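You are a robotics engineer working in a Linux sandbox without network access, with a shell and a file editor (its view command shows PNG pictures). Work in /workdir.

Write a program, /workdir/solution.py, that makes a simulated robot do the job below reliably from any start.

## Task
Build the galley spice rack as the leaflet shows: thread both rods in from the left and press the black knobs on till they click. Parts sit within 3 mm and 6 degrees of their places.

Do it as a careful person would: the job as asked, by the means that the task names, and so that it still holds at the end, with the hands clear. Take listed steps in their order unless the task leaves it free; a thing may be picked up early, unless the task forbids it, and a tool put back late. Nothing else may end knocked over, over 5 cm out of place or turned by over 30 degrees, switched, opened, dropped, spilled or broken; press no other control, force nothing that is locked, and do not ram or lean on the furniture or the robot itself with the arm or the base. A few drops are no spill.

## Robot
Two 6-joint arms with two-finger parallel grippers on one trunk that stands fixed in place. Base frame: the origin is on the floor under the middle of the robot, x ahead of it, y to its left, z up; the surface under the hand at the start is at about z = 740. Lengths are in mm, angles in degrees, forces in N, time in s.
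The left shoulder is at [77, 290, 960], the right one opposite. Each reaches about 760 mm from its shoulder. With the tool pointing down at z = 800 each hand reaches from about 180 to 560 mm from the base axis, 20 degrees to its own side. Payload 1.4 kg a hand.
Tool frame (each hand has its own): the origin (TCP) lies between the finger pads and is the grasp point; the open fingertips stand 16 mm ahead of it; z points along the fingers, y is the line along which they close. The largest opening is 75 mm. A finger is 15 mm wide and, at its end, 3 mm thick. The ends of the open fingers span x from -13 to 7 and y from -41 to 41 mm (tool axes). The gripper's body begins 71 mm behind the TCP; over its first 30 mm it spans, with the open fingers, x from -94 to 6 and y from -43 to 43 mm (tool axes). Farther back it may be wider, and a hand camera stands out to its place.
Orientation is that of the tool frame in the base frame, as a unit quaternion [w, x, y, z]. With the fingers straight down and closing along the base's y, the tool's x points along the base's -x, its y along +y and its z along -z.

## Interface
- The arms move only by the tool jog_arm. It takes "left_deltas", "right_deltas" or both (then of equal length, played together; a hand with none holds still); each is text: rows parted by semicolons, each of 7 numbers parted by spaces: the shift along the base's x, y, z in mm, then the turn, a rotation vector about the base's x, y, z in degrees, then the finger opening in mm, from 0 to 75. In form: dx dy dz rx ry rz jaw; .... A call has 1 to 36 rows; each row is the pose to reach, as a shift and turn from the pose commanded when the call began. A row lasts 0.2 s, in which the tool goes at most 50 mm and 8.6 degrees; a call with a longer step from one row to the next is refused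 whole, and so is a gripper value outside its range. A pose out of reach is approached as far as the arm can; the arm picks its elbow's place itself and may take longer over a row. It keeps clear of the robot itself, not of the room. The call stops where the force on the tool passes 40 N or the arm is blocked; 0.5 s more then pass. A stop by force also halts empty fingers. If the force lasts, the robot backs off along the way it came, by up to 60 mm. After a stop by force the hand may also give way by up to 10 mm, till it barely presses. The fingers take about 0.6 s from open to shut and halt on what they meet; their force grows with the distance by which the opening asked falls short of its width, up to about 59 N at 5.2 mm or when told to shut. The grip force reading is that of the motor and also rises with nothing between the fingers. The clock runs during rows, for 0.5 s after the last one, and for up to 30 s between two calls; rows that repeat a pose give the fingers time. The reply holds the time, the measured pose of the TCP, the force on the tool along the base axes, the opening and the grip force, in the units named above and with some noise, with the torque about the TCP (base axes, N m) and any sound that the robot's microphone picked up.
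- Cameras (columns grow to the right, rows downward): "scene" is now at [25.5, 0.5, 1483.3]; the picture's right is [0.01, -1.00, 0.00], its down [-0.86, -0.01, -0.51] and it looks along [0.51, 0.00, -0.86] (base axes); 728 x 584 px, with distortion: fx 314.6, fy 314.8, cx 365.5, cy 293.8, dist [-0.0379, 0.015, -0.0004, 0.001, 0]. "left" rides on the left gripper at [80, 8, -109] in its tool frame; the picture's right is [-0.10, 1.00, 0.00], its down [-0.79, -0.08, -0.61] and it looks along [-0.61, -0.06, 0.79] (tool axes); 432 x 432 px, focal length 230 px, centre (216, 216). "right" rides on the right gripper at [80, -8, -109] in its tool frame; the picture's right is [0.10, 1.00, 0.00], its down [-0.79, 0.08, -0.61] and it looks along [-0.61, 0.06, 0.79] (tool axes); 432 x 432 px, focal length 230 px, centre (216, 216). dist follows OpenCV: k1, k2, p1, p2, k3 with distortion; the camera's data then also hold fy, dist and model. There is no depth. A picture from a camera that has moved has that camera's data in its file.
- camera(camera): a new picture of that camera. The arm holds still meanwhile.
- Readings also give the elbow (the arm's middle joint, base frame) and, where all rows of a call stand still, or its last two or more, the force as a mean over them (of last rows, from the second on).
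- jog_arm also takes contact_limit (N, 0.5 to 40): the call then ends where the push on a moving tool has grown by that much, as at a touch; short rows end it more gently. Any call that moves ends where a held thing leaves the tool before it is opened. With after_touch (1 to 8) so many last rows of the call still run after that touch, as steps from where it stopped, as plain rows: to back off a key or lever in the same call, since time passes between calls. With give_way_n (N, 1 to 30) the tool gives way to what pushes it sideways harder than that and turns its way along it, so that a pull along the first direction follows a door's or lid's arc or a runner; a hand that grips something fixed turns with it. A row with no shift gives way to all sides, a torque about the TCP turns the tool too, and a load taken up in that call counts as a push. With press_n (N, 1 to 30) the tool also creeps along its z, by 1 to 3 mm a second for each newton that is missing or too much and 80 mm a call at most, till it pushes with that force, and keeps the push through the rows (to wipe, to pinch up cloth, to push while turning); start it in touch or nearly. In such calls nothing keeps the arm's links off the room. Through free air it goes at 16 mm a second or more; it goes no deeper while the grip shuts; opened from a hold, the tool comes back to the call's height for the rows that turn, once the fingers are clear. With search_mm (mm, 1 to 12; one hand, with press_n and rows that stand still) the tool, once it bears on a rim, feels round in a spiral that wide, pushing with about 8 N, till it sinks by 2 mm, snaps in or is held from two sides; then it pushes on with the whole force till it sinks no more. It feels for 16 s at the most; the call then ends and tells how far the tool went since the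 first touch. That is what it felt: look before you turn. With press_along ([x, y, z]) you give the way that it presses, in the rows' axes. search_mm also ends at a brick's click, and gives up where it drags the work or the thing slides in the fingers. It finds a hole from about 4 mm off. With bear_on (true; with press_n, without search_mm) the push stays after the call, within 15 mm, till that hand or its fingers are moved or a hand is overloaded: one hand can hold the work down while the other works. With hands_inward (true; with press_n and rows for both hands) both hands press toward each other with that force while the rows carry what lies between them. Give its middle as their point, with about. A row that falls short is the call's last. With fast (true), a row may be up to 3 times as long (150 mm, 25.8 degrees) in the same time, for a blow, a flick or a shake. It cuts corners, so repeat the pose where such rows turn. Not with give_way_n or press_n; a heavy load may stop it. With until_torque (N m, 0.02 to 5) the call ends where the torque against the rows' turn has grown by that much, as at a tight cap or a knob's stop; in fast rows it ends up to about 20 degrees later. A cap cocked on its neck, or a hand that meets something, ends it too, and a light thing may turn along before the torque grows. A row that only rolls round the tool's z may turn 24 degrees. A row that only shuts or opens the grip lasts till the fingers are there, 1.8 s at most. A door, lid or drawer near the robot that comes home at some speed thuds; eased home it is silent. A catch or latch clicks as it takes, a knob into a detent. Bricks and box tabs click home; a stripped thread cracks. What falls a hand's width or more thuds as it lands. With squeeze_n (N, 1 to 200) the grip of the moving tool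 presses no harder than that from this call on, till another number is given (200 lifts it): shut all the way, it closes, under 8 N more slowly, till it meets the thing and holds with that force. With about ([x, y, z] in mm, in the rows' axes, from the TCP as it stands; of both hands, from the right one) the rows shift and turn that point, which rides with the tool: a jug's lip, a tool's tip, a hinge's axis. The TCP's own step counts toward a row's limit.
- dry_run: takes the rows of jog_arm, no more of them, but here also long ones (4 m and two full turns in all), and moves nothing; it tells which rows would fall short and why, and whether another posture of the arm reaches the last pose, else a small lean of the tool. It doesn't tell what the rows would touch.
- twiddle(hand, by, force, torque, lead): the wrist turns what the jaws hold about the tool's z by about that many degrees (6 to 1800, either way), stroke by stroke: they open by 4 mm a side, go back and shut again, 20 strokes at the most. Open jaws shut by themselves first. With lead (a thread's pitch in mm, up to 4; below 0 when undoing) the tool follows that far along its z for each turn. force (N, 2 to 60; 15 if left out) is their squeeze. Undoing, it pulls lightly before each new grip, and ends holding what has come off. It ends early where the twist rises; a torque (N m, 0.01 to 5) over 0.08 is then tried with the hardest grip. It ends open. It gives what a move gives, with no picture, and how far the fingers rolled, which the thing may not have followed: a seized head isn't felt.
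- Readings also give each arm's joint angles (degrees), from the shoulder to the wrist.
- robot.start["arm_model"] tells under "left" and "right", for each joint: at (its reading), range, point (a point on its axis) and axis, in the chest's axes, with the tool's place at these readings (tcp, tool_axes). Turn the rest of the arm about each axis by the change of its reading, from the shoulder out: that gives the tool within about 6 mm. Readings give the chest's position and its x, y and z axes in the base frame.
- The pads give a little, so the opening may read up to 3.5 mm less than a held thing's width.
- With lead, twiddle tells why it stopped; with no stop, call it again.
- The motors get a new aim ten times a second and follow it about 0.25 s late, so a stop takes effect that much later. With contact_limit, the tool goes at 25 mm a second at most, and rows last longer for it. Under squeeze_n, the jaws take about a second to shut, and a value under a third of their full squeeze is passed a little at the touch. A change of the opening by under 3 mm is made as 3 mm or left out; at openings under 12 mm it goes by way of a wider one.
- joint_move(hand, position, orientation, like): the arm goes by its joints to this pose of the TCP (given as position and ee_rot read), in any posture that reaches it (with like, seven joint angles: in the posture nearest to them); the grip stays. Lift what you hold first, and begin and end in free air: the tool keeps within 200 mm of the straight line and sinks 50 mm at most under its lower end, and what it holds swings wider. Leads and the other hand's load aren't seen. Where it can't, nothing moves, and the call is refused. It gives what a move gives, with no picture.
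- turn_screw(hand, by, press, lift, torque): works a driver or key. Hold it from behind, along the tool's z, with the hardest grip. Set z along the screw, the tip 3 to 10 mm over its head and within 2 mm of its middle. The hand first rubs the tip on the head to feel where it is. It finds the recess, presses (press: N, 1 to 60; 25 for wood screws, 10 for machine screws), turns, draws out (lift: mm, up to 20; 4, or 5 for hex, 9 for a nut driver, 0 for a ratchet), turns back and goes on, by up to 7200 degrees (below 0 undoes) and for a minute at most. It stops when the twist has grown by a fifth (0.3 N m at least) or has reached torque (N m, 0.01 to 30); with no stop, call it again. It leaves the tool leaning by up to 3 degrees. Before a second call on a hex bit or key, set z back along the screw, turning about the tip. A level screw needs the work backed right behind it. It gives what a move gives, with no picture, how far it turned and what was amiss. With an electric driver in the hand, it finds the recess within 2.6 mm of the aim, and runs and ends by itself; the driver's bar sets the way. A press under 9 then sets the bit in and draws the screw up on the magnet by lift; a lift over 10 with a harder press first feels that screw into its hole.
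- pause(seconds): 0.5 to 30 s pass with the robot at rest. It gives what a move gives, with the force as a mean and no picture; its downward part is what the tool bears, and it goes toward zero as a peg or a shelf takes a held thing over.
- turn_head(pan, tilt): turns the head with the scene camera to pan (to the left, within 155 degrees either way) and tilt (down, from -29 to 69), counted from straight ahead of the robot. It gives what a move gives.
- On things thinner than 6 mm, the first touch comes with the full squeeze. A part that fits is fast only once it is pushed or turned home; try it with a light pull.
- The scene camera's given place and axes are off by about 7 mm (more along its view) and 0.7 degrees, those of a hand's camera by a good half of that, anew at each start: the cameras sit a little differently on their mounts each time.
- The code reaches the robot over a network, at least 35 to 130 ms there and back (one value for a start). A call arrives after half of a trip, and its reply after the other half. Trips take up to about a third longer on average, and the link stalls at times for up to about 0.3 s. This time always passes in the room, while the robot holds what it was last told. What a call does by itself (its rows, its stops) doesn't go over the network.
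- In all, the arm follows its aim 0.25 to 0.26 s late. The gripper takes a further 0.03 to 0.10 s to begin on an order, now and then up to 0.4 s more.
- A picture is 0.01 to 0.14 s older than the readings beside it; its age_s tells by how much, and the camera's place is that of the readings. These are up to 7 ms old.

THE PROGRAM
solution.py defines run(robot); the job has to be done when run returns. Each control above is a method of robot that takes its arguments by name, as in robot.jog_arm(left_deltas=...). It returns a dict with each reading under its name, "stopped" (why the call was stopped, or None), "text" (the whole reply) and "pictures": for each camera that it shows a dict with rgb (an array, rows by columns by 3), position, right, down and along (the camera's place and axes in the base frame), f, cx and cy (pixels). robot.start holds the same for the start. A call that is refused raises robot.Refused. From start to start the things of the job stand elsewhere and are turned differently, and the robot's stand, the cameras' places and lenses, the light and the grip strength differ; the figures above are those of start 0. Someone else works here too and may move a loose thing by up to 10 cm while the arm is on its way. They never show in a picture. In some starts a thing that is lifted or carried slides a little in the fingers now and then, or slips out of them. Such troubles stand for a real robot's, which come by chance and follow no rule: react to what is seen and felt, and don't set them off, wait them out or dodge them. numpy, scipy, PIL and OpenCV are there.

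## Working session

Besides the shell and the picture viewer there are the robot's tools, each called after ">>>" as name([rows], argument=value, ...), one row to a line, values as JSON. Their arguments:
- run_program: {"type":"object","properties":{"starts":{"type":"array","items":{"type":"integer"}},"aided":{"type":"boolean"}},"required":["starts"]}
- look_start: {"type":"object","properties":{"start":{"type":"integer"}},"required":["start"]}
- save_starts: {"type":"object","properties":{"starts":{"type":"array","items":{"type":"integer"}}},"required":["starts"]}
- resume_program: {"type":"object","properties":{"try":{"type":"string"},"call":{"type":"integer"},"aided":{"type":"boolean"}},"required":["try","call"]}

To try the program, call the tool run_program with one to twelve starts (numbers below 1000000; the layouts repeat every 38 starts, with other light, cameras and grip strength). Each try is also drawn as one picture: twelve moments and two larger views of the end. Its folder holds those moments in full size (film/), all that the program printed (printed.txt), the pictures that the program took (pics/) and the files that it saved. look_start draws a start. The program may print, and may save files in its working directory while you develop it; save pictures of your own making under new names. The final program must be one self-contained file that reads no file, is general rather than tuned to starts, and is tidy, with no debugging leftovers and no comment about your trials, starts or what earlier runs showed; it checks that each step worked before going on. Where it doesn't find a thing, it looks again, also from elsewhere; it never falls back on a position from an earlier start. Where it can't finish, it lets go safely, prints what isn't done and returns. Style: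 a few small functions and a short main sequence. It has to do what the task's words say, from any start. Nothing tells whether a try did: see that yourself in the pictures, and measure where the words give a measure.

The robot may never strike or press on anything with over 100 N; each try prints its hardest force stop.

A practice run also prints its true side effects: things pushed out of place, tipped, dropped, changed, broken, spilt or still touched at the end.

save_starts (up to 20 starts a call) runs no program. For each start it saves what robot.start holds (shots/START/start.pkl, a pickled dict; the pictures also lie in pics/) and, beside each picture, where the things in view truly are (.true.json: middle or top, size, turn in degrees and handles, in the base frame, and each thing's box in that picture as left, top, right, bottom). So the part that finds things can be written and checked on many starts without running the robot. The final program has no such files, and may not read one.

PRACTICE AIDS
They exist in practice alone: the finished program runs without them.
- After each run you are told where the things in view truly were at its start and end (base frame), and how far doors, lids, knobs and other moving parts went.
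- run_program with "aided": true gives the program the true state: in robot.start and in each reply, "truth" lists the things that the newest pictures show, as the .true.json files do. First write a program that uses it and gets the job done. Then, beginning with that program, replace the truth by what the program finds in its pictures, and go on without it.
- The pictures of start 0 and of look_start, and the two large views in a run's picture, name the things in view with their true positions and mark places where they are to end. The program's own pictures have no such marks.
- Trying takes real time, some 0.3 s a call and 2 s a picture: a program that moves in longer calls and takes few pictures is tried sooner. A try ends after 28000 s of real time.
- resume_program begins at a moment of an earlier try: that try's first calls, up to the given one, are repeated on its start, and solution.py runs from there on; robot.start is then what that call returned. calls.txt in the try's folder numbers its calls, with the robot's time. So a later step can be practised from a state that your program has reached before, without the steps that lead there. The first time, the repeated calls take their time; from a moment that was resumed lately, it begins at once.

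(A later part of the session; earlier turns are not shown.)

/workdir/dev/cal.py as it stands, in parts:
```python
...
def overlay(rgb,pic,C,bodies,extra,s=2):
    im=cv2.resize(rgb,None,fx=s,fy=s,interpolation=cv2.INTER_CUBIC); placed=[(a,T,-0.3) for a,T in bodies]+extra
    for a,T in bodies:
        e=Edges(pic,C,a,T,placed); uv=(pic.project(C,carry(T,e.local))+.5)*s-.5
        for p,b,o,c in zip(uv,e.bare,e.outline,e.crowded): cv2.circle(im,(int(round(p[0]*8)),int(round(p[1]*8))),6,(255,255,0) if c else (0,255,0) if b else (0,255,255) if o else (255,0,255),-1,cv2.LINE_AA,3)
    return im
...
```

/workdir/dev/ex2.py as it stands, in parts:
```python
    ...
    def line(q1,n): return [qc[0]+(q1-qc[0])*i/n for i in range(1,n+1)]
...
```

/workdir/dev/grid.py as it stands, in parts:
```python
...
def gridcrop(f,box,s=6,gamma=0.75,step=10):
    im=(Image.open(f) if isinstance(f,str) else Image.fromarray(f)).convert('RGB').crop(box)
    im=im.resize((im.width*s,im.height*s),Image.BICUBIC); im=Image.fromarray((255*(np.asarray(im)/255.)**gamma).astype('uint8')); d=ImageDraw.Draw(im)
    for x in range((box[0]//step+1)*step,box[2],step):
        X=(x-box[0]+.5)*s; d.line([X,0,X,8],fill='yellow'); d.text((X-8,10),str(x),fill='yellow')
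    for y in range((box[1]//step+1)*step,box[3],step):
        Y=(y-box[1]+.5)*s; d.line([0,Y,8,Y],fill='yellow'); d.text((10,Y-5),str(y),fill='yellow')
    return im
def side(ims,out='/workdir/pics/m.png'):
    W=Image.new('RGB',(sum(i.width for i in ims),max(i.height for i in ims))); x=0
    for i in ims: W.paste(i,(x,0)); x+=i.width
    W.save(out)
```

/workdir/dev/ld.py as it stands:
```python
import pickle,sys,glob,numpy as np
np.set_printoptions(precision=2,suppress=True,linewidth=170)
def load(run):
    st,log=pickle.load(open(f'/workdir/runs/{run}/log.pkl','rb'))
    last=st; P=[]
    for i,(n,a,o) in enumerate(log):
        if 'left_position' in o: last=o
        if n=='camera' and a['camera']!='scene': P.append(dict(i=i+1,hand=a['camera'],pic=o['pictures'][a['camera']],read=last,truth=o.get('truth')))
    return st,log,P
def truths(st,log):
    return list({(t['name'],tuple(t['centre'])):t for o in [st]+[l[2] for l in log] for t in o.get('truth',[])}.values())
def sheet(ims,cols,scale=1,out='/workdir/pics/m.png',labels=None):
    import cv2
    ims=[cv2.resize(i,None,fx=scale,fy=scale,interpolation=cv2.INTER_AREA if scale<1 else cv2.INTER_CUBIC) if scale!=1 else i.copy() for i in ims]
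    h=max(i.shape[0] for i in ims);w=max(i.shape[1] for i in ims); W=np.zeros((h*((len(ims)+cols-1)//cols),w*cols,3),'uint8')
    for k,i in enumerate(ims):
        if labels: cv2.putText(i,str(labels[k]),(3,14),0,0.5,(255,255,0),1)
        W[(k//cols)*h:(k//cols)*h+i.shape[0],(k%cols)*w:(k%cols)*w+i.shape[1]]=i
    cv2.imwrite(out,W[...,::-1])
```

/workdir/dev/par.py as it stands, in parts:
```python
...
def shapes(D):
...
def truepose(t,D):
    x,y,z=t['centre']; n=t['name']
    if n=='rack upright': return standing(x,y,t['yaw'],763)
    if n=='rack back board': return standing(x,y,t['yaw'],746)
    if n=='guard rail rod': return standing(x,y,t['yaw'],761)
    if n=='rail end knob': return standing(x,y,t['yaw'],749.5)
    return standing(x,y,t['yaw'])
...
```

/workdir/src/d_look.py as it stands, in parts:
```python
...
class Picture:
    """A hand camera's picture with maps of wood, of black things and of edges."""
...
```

```bash
cd /workdir && cat dev/ba.py dev/kcal.py dev/kcal2.py dev/grid.py dev/mont.py; ls start0/pics runs
```

```text
import sys; sys.path.insert(0,'/workdir/dev')
from cal import *
D.update(pitch=100.,rx=60.,rb=18.,rt=5.,hy=-30.,h1=27.,h2=56.)
FREE=[k for k in D if k not in('bl','uw','hR','kl','rl','gw','us','rz','rbz')]
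OUT=pickle.load(open('/workdir/dev/cal0.pkl','rb'))
R={}
for run,(tr,res) in OUT.items():
    st,log,P=load(run); tint={h:table_tint(st['pictures'][h]['rgb']) for h in SIDES}
    R[run]=dict(tr=tr,T=[truepose(t,D) for t in tr],C=[r[0] for r in res],res=res,P=P,tint=tint)
S=shapes(D)
for run,r in R.items():
    bodies=[(S[t['name']],T) for t,T in zip(r['tr'],r['T'])]; r['q']=[]
    for i,p in enumerate(r['P']):
        pic=Picture(p['pic'],r['tint'][p['hand']]); _,_,_,C0,T,h=r['res'][i]; gr=rough_gripper(p['read'][h+'_gripper_width'])
        C,q,n=max((fitcam(pic,C0,bodies,[(gr,T,5)],np.array([6,6,6,3,3,3.])) for k in range(2)),key=lambda a:a[1]); r['C'][i]=C; r['q'].append(q)
D0=dict(D); bias=np.zeros(3)
for it,sp in enumerate((3,2.5,2,1.5,1.2,1.0,1.0,.8,.8)):
    S=shapes(D); dS={}
    for k in FREE:
        S2=shapes({**D,k:D[k]+1e-5})
        for n in S:
            if len(S2[n].points)==len(S[n].points):
                d=(S2[n].points-S[n].points)/1e-5
                if np.abs(d).max()>1e-3: dS.setdefault(n,[]).append((FREE.index(k),d))
    nf=len(FREE)+3; N=nf+sum(6*len(r['T'])+6*len(r['C']) for r in R.values()); H=np.zeros((N,N)); g=np.zeros(N); o=nf
    for j,k in enumerate(FREE): H[j,j]=.1; g[j]=(D0[k]-D[k])*.1
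    for j in (1,2,3): H[nf-j,nf-j]=1
    stat={}
    for run,r in R.items():
        r['o']=o; ob=o; oc=o+6*len(r['T']); o=oc+6*len(r['C'])
        for b,(t,T) in enumerate(zip(r['tr'],r['T'])):
            T0=truepose(t,D); d=inv(T)@T0; e=np.r_[d[:3,3],rotvec(d)]
            s=np.array([.4,.4,.05,.05,.05,.4])
            if t['name'] in('rack upright','rack back board'): s=np.array([.5,.5,.5,.5,.5,.4])
            if t['name'] in('guard rail rod','rail end knob'): s=np.array([.5,.5,.5,.05,.3,.4])
            ix=np.arange(6)+ob+6*b; H[ix,ix]+=1/s**2; g[ix]+=e/s**2
        for i,p in enumerate(r['P']):
            C=r['C'][i]; _,_,_,C0,T,h=r['res'][i]; ic=np.arange(6)+oc+6*i; H[ic,ic]+=1e-3
            if r['q'][i]<.4: continue
            pic=Picture(p['pic'],r['tint'][h]); placed=[(S[t['name']],T_,-0.3) for t,T_ in zip(r['tr'],r['T'])]+[(rough_gripper(p['read'][h+'_gripper_width']),C@inv(C0)@T,5)]
            for b,(t,Tb) in enumerate(zip(r['tr'],r['T'])):
                n=t['name']; e=Edges(pic,C,S[n],Tb,placed)
                if len(e.local)<3: continue
                X=carry(Tb,e.local); uv=pic.project(C,X); rr,w=pic.find_edges(e.stuff,uv,e.normal,e.outline,e.bare,np.full(len(X),sp))
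                G=np.einsum('ni,nij->nj',e.normal,image_motion(pic,C,X)); Jp=np.zeros((len(X),nf))
                for j,d in dS.get(n,[]): Jp[:,j]=((d[e.index]@Tb[:3,:3].T)*G[:,:3]).sum(1)
                Jp[:,-1]=e.outline*(e.stuff=='wood'); Jp[:,-2]=e.outline*(e.stuff=='steel'); Jp[:,-3]=e.outline*(e.stuff=='black'); rr=rr-Jp[:,-3:]@bias
                w=w*e.weight/(1+(rr/(sp*.5))**2)*4; 
                if e.stuff=='steel': w*=e.outline
                J=np.c_[Jp,G@twists(Tb),-G@twists(C)]; ix=np.r_[np.arange(nf),np.arange(6)+ob+6*b,ic]
                H[np.ix_(ix,ix)]+=J.T@(J*w[:,None]); g[ix]+=J.T@(w*rr); a=stat.setdefault(n,np.zeros(3)); a+=[w.sum()/4,e.weight.sum(),(w*rr**2).sum()/4]
    x=np.linalg.solve(H,g)
    for j,k in enumerate(FREE): D[k]+=x[j]
    bias+=x[nf-3:nf]
    for run,r in R.items():
        o=r['o']
        for b in range(len(r['T'])): r['T'][b]=r['T'][b]@nudge(x[o:o+6]); o+=6
        r['H']=[]
        for i in range(len(r['C'])): r['C'][i]=r['C'][i]@nudge(x[o:o+6]); r['H'].append(H[o:o+6,o:o+6].copy()); o+=6
print({k:round(float(v),2) for k,v in D.items()},bias); print({n:(round(a[0]/a[1],2),round((a[2]/a[0])**.5,2)) for n,a in stat.items()})
for run,r in R.items():
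    print([(t['name'][-5:],round(T[2,3],1),np.round(rotvec(inv(truepose(t,D))@T)[:2],1).tolist()) for t,T in zip(r['tr'],r['T']) if t['name'][:4] in('rack','guar') or 'knob' in t['name']]); del r['P']
pickle.dump((D,R),open('/workdir/dev/ba.pkl','wb'))
import sys; sys.path.insert(0,'/workdir/dev')
from cal import *
from scipy.optimize import least_squares
M=[]
for s in range(38):
    d=pickle.load(open(f'/workdir/shots/{s}/start.pkl','rb'))
    for h in ['left']:
        m=inv(toolpose(d,h))@campose(d['pictures'][h]); M.append(np.r_[m[:3,3],rotvec(m)])
print(np.array(M).mean(0),np.array(M).std(0)); print(np.array(M)[:8])
D,R=pickle.load(open('/workdir/dev/ba.pkl','rb'))
MASS=[(1,[0,0,132],1.5),(2,[122,0,30],1.0),(3,[50,0,20],.45),(4,[20,0,0],.4),(5,[80,0,-15],.75)]
def gravity(side,q):
    F=chain(side,q); t=np.zeros(6)
    for k,c,m in MASS:
        p=carry(F[k],c)
        for j in range(k+1): t[j]+=np.cross(p-F[j][:3,3],[0,0,-9.81e-3*m])@(F[j][:3,:3]@AXES[j])
    return t
if __name__=='__main__':
  for run,r in R.items():
    for h in SIDES:
        I=[i for i,x in enumerate(r['res']) if x[5]==h and r['q'][i]>.45 and np.sqrt(np.diag(np.linalg.inv(r['H'][i])))[:3].max()<.6]
        Q=np.array([joints_for(SIDES[h],r['res'][i][4]) for i in I]); G=np.array([gravity(SIDES[h],q) for q in Q])
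        Ms=np.array([np.r_[(m:=inv(r['res'][i][4])@r['res'][i][3])[:3,3],rotvec(m)] for i in I]); M0=nudge(np.median(Ms,0))
        def res(x,mode,raw=False):
            out=[]
            for i,q,g in zip(I,Q,G):
                dq=x[:6].copy()
                if mode>=1: dq+=x[12:18]*g
                if mode>=2: dq+=x[18:24]*np.tanh(g/.03)
                B=nudge(x[24:30]) if mode>=3 else np.eye(4)
                T=shift(60,300*SIDES[h],960)@B@shift(-60,-300*SIDES[h],-960)@chain(SIDES[h],q+dq)[-1]; Tt=r['C'][i]@inv(M0@nudge(x[6:12])); out.append(gap(T,Tt))
            out=np.array(out)
            return out if raw else np.r_[(out*[1,1,1,4,4,4]).ravel(),x*.1]
        print(run,h,len(I),'mount sd',Ms.std(0),'raw rms',np.sqrt((res(np.zeros(30),0,True)**2).mean(0)))
        for mode in (0,1,2,3):
            x=least_squares(res,np.zeros(30),args=(mode,),loss='soft_l1').x
            print('  ',mode,np.sqrt((res(x,mode,True)**2).mean(0)),*([x[:6],x[6:12],'\n      ',x[12:18],x[18:24]] if mode==2 else [x[24:]] if mode==3 else []))
from kcal import *
def jac(side,q,M):
    F=chain(side,q); g=gravity(side,q); cols={}
    tw=lambda T:twists(T)
    ax=[tw(F[j])[:,3:]@AXES[j] for j in range(6)]
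    cols['off']=np.array(ax).T; cols['mount']=tw(F[-1]@M); B=tw(shift(60,300*side,920)); cols['bxyz']=B[:,:3]; cols['brot']=B[:,3:5]
    cols['grav']=(np.array(ax)*g[:,None]).T[:,1:]; cols['lash']=(np.array(ax)*np.tanh(g/.03)[:,None]).T[:,3:]
    cols['len']=np.c_[tw(F[0])[:,0],tw(F[1])[:,2],tw(F[2])[:,0],tw(F[3])[:,0],tw(F[1])[:,1]]
    cols['twist']=np.c_[tw(F[0])[:,3],tw(F[1])[:,[3,5]],tw(F[2])[:,[3,5]],tw(F[3])[:,3],tw(F[4])[:,4]]
    cols['ecc']=np.array([ax[j]*f(np.radians(q[j])) for j in range(6) for f in (np.sin,np.cos)]).T
    cols['gain']=np.array([ax[j]*q[j]/57 for j in range(6)]).T
    return cols,F[-1]
PR=dict(off=3,mount=np.array([3,3,3,.4,.4,.4]),bxyz=10,brot=1,grav=1,lash=.5,len=5,twist=.5,ecc=1,gain=1)
for use in (['off','mount','bxyz'],['off','mount','bxyz','brot'],['off','mount','bxyz','brot','grav'],['off','mount','bxyz','brot','len'],['off','mount','len','grav'],['off','mount','ecc'],['off','mount','gain'],['off','mount','ecc','grav'],['off','mount','gain','grav'],['off','mount','bxyz','brot','gain','grav'],['off','mount','bxyz','brot','grav','twist']):
  print(use); RS=[];XS=[]
  for run,r in R.items():
    for h in SIDES:
        I=[i for i,x in enumerate(r['res']) if x[5]==h and r['q'][i]>.45 and np.sqrt(np.diag(np.linalg.inv(r['H'][i])))[:3].max()<.6]
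        Q=np.array([joints_for(SIDES[h],r['res'][i][4]) for i in I]); Ms=np.array([np.r_[(m:=inv(r['res'][i][4])@r['res'][i][3])[:3,3],rotvec(m)] for i in I]); M0=nudge(np.median(Ms,0))
        x=None; W=np.array([1,1,1,5,5,5])/.4; off=np.zeros(6); mt=np.zeros(6)
        for it in range(3):
            A=[];b=[]
            for i,q in zip(I,Q):
                c,T=jac(SIDES[h],q+off,M0@nudge(mt)); Tt=r['C'][i]@inv(M0@nudge(mt)); P=np.eye(6); P[:3,3:]=-np.cross(T[:3,3],np.eye(3)).T*np.pi/180
                a=P@np.hstack([c[k] for k in use]); A.append(a*W[:,None]); b.append((gap(T,Tt)+a[:,:12]@np.r_[off,mt])*W)
            A=np.vstack(A);b=np.concatenate(b); pr=np.concatenate([np.ones(c[k].shape[1])*PR[k] for k in use])
            x=np.linalg.solve(A.T@A+np.diag(1/pr**2),A.T@b); off=x[:6]; mt=x[6:12]
        RS.append(np.sqrt((((b-A@x).reshape(-1,6)/W)**2).mean(0))); XS.append(x)
  print('   ',np.mean(RS,0))
  if use in (['off','mount','gain','grav'],['off','mount','bxyz','brot','gain','grav'],['off','mount','ecc','grav']): print(np.array(XS).round(1))
import numpy as np, cv2
from PIL import Image, ImageDraw
def gridcrop(f,box,s=6,gamma=0.75,step=10):
    im=(Image.open(f) if isinstance(f,str) else Image.fromarray(f)).convert('RGB').crop(box)
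    im=im.resize((im.width*s,im.height*s),Image.BICUBIC); im=Image.fromarray((255*(np.asarray(im)/255.)**gamma).astype('uint8')); d=ImageDraw.Draw(im)
    for x in range((box[0]//step+1)*step,box[2],step):
        X=(x-box[0]+.5)*s; d.line([X,0,X,8],fill='yellow'); d.text((X-8,10),str(x),fill='yellow')
    for y in range((box[1]//step+1)*step,box[3],step):
        Y=(y-box[1]+.5)*s; d.line([0,Y,8,Y],fill='yellow'); d.text((10,Y-5),str(y),fill='yellow')
    return im
def side(ims,out='/workdir/pics/m.png'):
    W=Image.new('RGB',(sum(i.width for i in ims),max(i.height for i in ims))); x=0
    for i in ims: W.paste(i,(x,0)); x+=i.width
    W.save(out)
import sys
from PIL import Image, ImageDraw
def mont(files,out,cols=3,scale=1.0,crop=None):
    ims=[Image.open(f).convert('RGB') for f in files]
    if crop: ims=[i.crop(crop) for i in ims]
    ims=[i.resize((int(i.width*scale),int(i.height*scale)),Image.LANCZOS) for i in ims]
    w=max(i.width for i in ims);h=max(i.height for i in ims)
    W=Image.new('RGB',(w*cols,h*((len(ims)+cols-1)//cols)))
    for k,i in enumerate(ims):
        ImageDraw.Draw(i).text((3,3),files[k].split('/')[-1],fill=(255,255,0)); W.paste(i,((k%cols)*w,(k//cols)*h))
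    W.save(out)
if __name__=='__main__': mont(sys.argv[3:],'/workdir/pics/m.png',int(sys.argv[1]),float(sys.argv[2]))
runs:
002_start1
004_start4
005_start4
006_start5
007_start5
008_start4
010_start16
010_start4
010_start9

start0/pics:
000_left.json
000_left.png
000_right.json
000_right.png
000_scene.json
000_scene.png
```

View /workdir/start0/pics/000_scene.png

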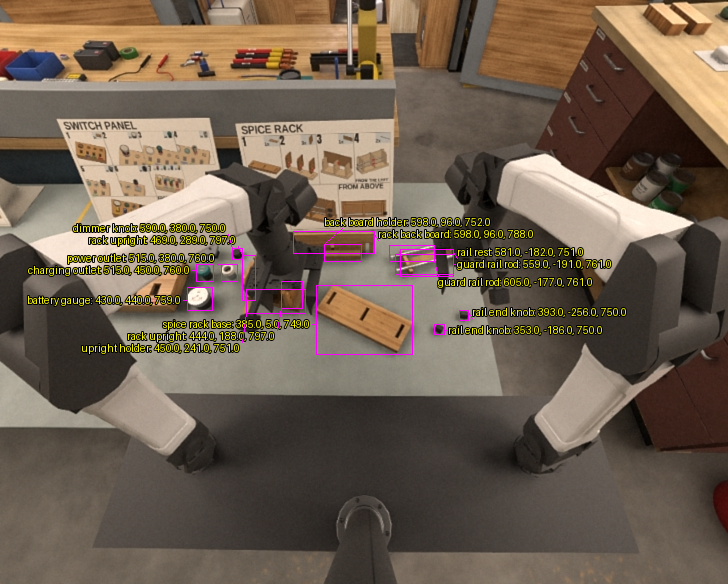

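```bash
cd /workdir && cat > dev/plotlay.py <<'EOF'
import sys; sys.path.insert(0,'/workdir/dev')
from ld import *
import cv2
L=pickle.load(open('/workdir/dev/layouts.pkl','rb'))
print(type(L), L[0] if not isinstance(L,dict) else L[0])
EOF
python3 dev/plotlay.py | head -50; python3 -c "import matplotlib" 
```

```text
<class 'dict'> [{'name': 'spice rack base', 'centre': [385.0, 5.0, 749.0], 'size': [236.0, 88.0, 18.0], 'yaw': 62.0, 'tilt': 0, 'foot_top_z': [740.0, 758.0], 'box': [263, 73, 421, 213]}, {'name': 'rack upright', 'centre': [469.0, 289.0, 797.0], 'size': [9.0, 82.0, 101.0], 'yaw': -104.0, 'tilt': 0, 'foot_top_z': [747.0, 848.0]}, {'name': 'rack upright', 'centre': [457.0, 239.0, 797.0], 'size': [9.0, 82.0, 101.0], 'yaw': -104.0, 'tilt': 0, 'foot_top_z': [747.0, 848.0]}, {'name': 'rack upright', 'centre': [444.0, 188.0, 797.0], 'size': [9.0, 82.0, 101.0], 'yaw': -104.0, 'tilt': 0, 'foot_top_z': [747.0, 848.0], 'box': [418, 209, 432, 234]}, {'name': 'rack back board', 'centre': [598.0, 96.0, 788.0], 'size': [236.0, 7.0, 85.0], 'yaw': -89.0, 'tilt': 0, 'foot_top_z': [746.0, 831.0], 'box': [332, 257, 425, 295]}, {'name': 'guard rail rod', 'centre': [559.0, -191.0, 761.0], 'size': [18.0, 18.0, 227.0], 'yaw': -72.0, 'tilt': 90, 'foot_top_z': [752.0, 770.0], 'box': [147, 221, 262, 244]}, {'name': 'guard rail rod', 'centre': [605.0, -177.0, 761.0], 'size': [18.0, 18.0, 227.0], 'yaw': -72.0, 'tilt': 90, 'foot_top_z': [752.0, 770.0], 'box': [156, 242, 262, 260]}, {'name': 'rail end knob', 'centre': [353.0, -186.0, 750.0], 'size': [19.0, 19.0, 20.0], 'yaw': 58.0, 'tilt': 90, 'foot_top_z': [740.0, 759.0], 'box': [208, 107, 228, 129]}, {'name': 'rail end knob', 'centre': [393.0, -256.0, 750.0], 'size': [19.0, 19.0, 20.0], 'yaw': 80.0, 'tilt': 90, 'foot_top_z': [740.0, 759.0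], 'box': [159, 133, 176, 151]}, {'name': 'upright holder', 'centre': [450.0, 241.0, 751.0], 'size': [150.0, 60.0, 23.0], 'yaw': -104.0, 'tilt': 0, 'foot_top_z': [740.0, 763.0], 'box': [410, 181, 432, 213]}, {'name': 'rail rest', 'centre': [581.0, -182.0, 751.0], 'size': [150.0, 80.0, 22.0], 'yaw': -72.0, 'tilt': 0, 'foot_top_z': [740.0, 762.0], 'box': [165, 215, 250, 261]}, {'name': 'back board holder', 'centre': [598.0, 96.0, 752.0], 'size': [160.0, 50.0, 24.0], 'yaw': -89.0, 'tilt': 0, 'foot_top_z': [740.0, 764.0], 'box': [316, 242, 389, 269]}, {'name': 'power outlet', 'centre': [515.0, 380.0, 760.0], 'size': [33.0, 33.0, 41.0], 'yaw': -90.0, 'tilt': 0, 'foot_top_z': [740.0, 781.0]}, {'name': 'battery gauge', 'centre': [430.0, 440.0, 759.0], 'size': [56.0, 56.0, 39.0], 'yaw': -90.0, 'tilt': 0, 'foot_top_z': [740.0, 779.0]}, {'name': 'charging outlet', 'centre': [515.0, 450.0, 760.0], 'size': [36.0, 36.0, 41.0], 'yaw': -90.0, 'tilt': 0, 'foot_top_z': [740.0, 781.0]}, {'name': 'dimmer knob', 'centre': [590.0, 380.0, 750.0], 'size': [26.0, 26.0, 20.0], 'yaw': -90.0, 'tilt': 0, 'foot_top_z': [740.0, 760.0]}]Traceback (most recent call last):
  File "<string>", line 1, in <module>
    import matplotlib
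ModuleNotFoundError: No module named 'matplotlib'
```

```bash
cd /workdir && cat > dev/plotlay.py <<'EOF'
import sys; sys.path.insert(0,'/workdir/dev')
from ld import *
import cv2
L=pickle.load(open('/workdir/dev/layouts.pkl','rb'))
S=0.36
def px(p): return (int((480-p[1])*S*16),int((800-p[0])*S*16))
def rect(im,c,sz,yaw,col,th=1):
    a=np.radians(yaw); R=np.array([[np.cos(a),-np.sin(a)],[np.sin(a),np.cos(a)]])
    P=np.array([px(np.array(c[:2])+R@[u*sz[0]/2,v*sz[1]/2]) for u,v in ((-1,-1),(1,-1),(1,1),(-1,1))])
    cv2.polylines(im,[P],True,col,th,cv2.LINE_AA,4); return R
def draw(ts):
    im=np.full((int(700*S),int(960*S),3),255,'uint8'); cv2.rectangle(im,(0,0),im.shape[1::-1],(0,0,0))
    for x in range(100,800,100): cv2.line(im,px((x,480)),px((x,-480)),(225,225,225),1,8,4)
    for y in range(-400,500,100): cv2.line(im,px((100,y)),px((800,y)),(225,225,225) if y else (150,150,150),1,8,4)
    for t in ts:
        n=t['name']; sz=t['size']
        if 'rod' in n: sz=[227,10]
        R=rect(im,t['centre'],sz,t['yaw'],(200,100,0) if 'base' in n else (0,0,0) if 'knob' in n else (0,0,255) if 'rack' in n or 'rod' in n else (120,120,120))
        if 'base' in n: cv2.line(im,px(t['centre']),px(np.array(t['centre'][:2])+R@[0,44]),(255,0,0),2,8,4)
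    return im
if __name__=='__main__':
    a=int(sys.argv[1]); I=list(range(a,min(a+20,38)))
    sheet([draw(L[i]) for i in I],4,labels=None)
    import cv2
    W=cv2.imread('/workdir/pics/m.png')
    for k,i in enumerate(I): cv2.putText(W,str(i),((k%4)*int(960*S)+4,(k//4)*int(700*S)+16),0,.6,(0,0,200),2)
    cv2.imwrite(f'/workdir/pics/lay{a}.png',W)
EOF
python3 dev/plotlay.py 0; python3 dev/plotlay.py 20
```

```text
(no output)
```

View /workdir/pics/lay0.png

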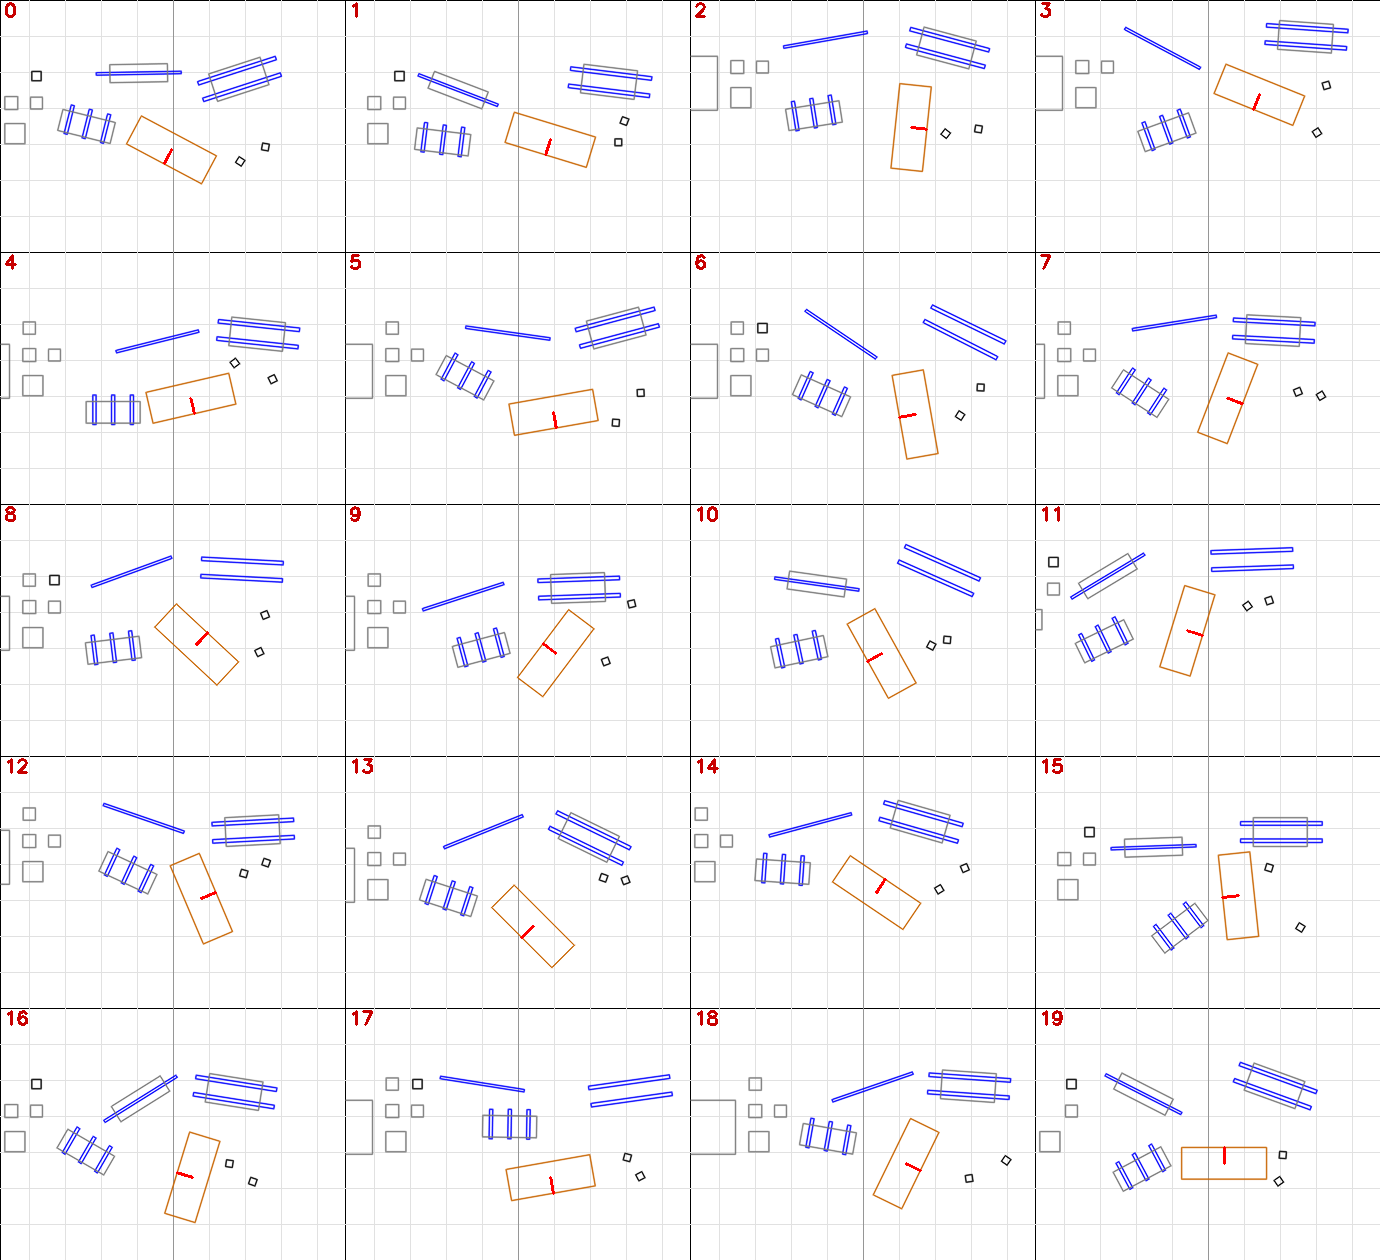

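View /workdir/pics/lay20.png

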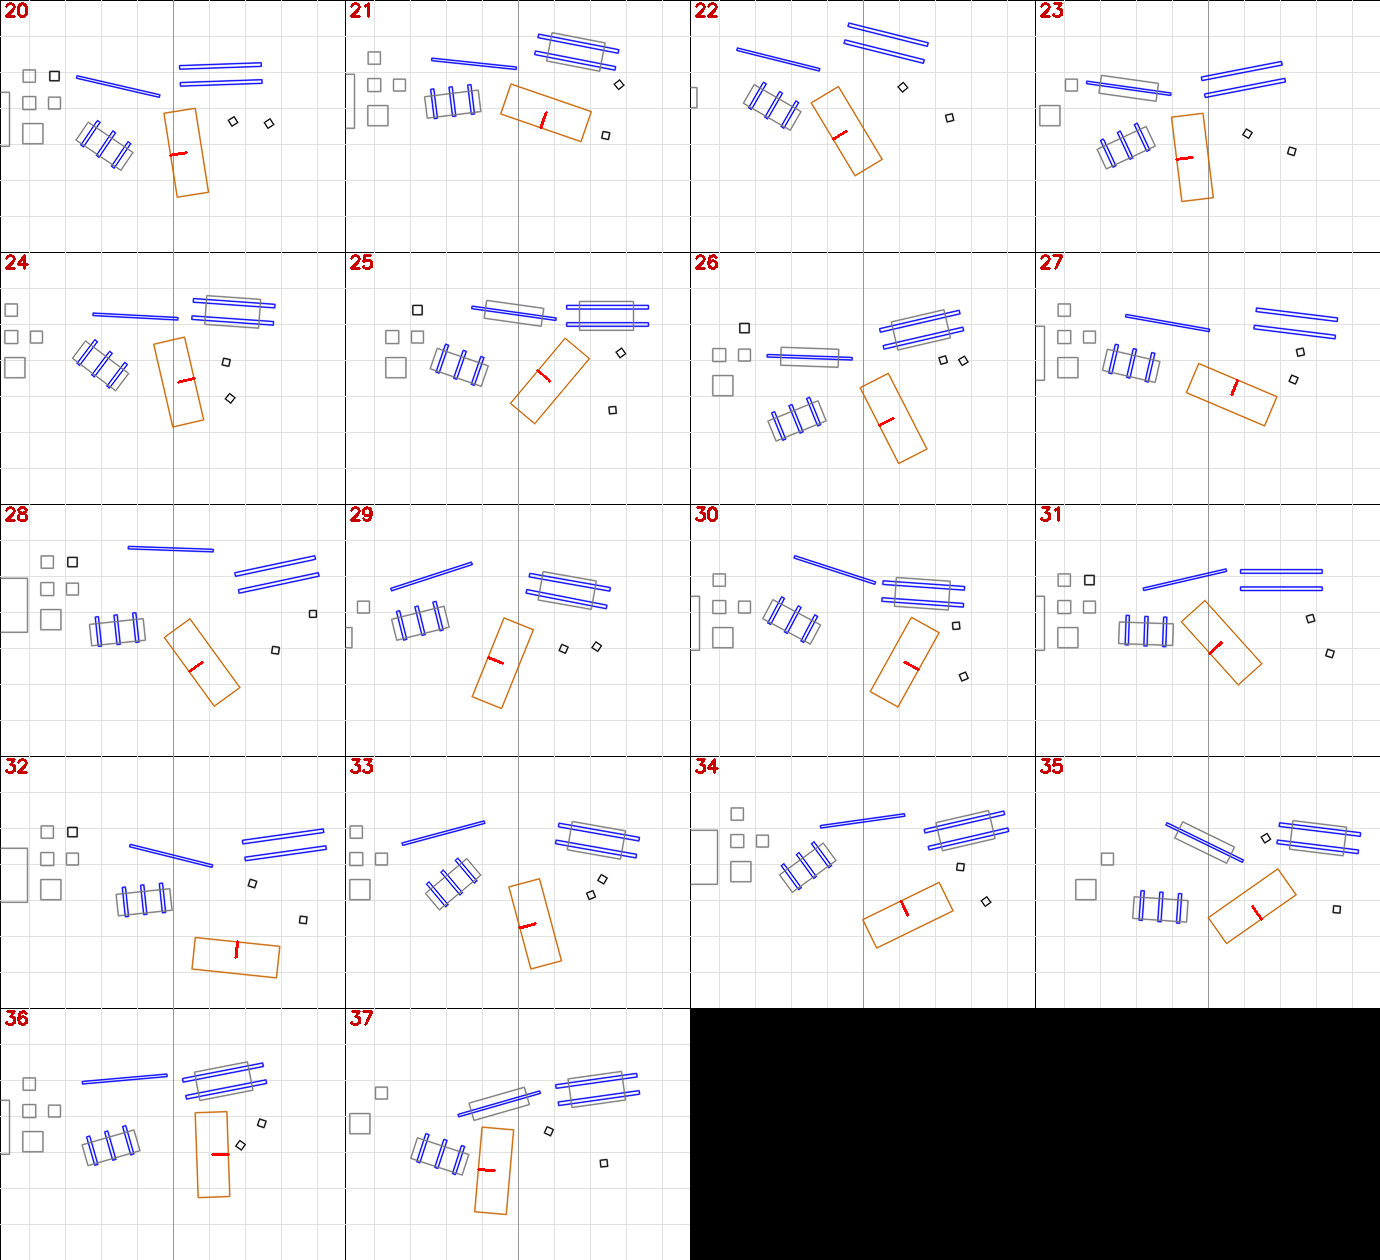

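```bash
cd /workdir && cat > /tmp/f.py <<'EOF'
import sys; sys.path.insert(0,'/workdir/dev')
from cal import *
from grid import *
st,log,P=load('010_start9')
a=P[30]['pic']['rgb']; b=P[34]['pic']['rgb']; c=P[32]['pic']['rgb']
side([gridcrop(a,(0,120,432,432),2,0.55,20),gridcrop(b,(110,120,340,432),2,0.55,20)])
EOF
python3 /tmp/f.py
```

```text
(no output)
```

View /workdir/pics/m.png

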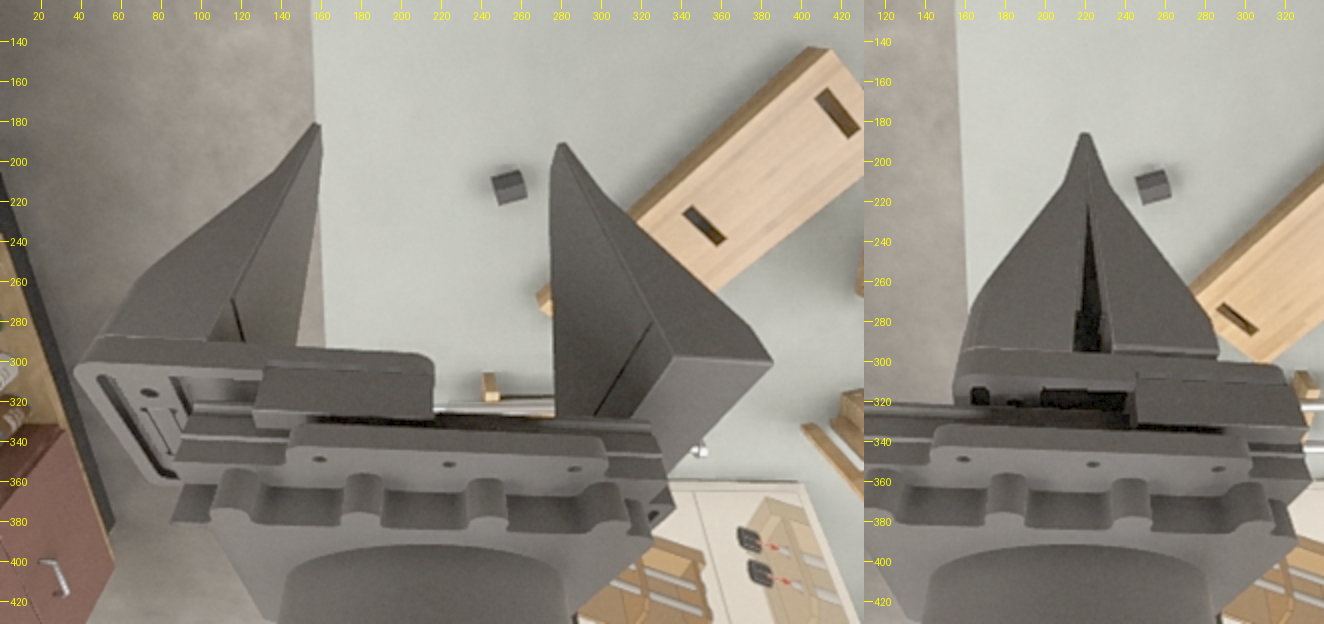

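```bash
cd /workdir && cat > /tmp/f.py <<'EOF'
import sys; sys.path.insert(0,'/workdir/dev')
from cal import *
st,log,P=load('010_start9')
st2,log2,P2=load('010_start4')
sheet([P[i]['pic']['rgb'][:260] for i in (16,17,18,19)]+[P2[i]['pic']['rgb'][:260] for i in (16,17,18,19)],2,1.6,labels=[16,17,18,19]*2)
EOF
python3 /tmp/f.py
```

```text
(no output)
```

View /workdir/pics/m.png

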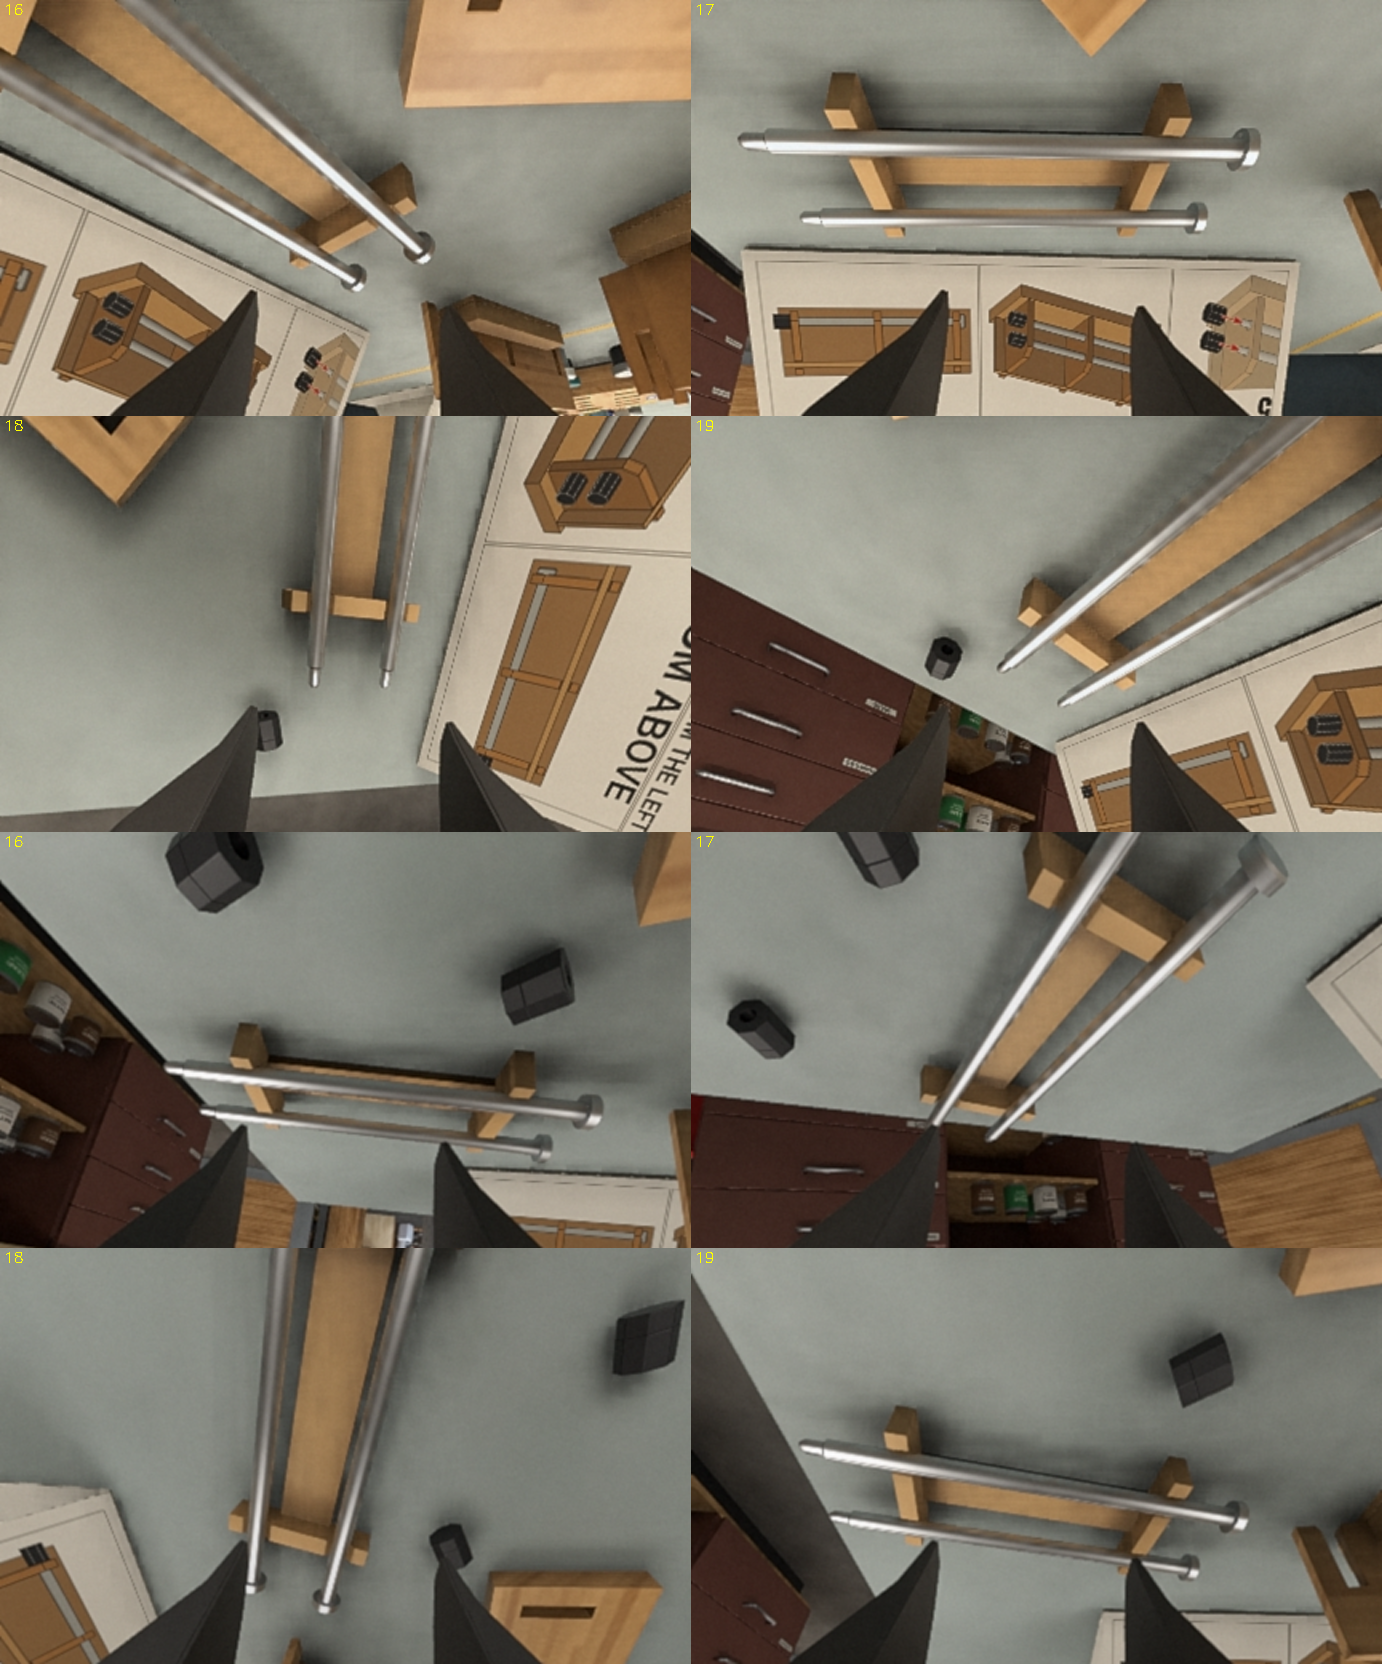

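```bash
cd /workdir && cat > /tmp/f.py <<'EOF'
import sys; sys.path.insert(0,'/workdir/dev')
from cal import *
D,R=pickle.load(open('/workdir/dev/ba.pkl','rb'))
print({k:round(float(v),2) for k,v in D.items()})
D.update(rx=70,rt=5,rb=15,rbz=6,rg=6,rz=16,rh=22)
S=shapes(D); ims=[]
for run,I in (('010_start9',(17,19)),('010_start4',(17,18))):
    st,log,P=load(run); r=R[run]
    for i in I:
        pic=Picture(P[i]['pic'],r['tint']['right']); print(r['q'][i])
        ims.append(overlay(P[i]['pic']['rgb'],pic,r['C'][i],[(S[t['name']],truepose(t,D) if t['name']=='rail rest' else T) for t,T in zip(r['tr'],r['T'])],[],2)[:440])
sheet(ims,2)
EOF
python3 /tmp/f.py
```

```text
{'pitch': 100.04, 'sw': 8.98, 'sl': 39.9, 'sy': -5.97, 'uh': 84.91, 'tl': 16.0, 't0': -27.0, 't1': 13.18, 's0': 24.28, 's1': 31.92, 'sd': 45.05, 'cy': 11.85, 'cz': 11.9, 'hy': -27.97, 'h1': 27.85, 'h2': 59.95, 'hr': 5.5, 'uw': 41.0, 'ut': 4.52, 'sc': 1.33, 'nw': 10.19, 'nd': 45.02, 'nc': 2.14, 'bt': 3.44, 'bh': 84.9, 'bl': 118.0, 'rr': 4.57, 'pr': 2.65, 'pl': 11.44, 'hl': 5.41, 'hR': 9.0, 'rl': 227.0, 'cl': 2.5, 'kr': 9.43, 'kl': 20.0, 'kb': 3.21, 'gw': 4.5, 'rx': 65.89, 'rt': 5.15, 'rg': 7.21, 'rz': 16.0, 'rb': 15.21, 'rbz': 6.0, 'rh': 21.51, 'us': 52.0}
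0.25417982770825187
0.33934253819371324
0.3803287455261249
0.5153045141294832
```

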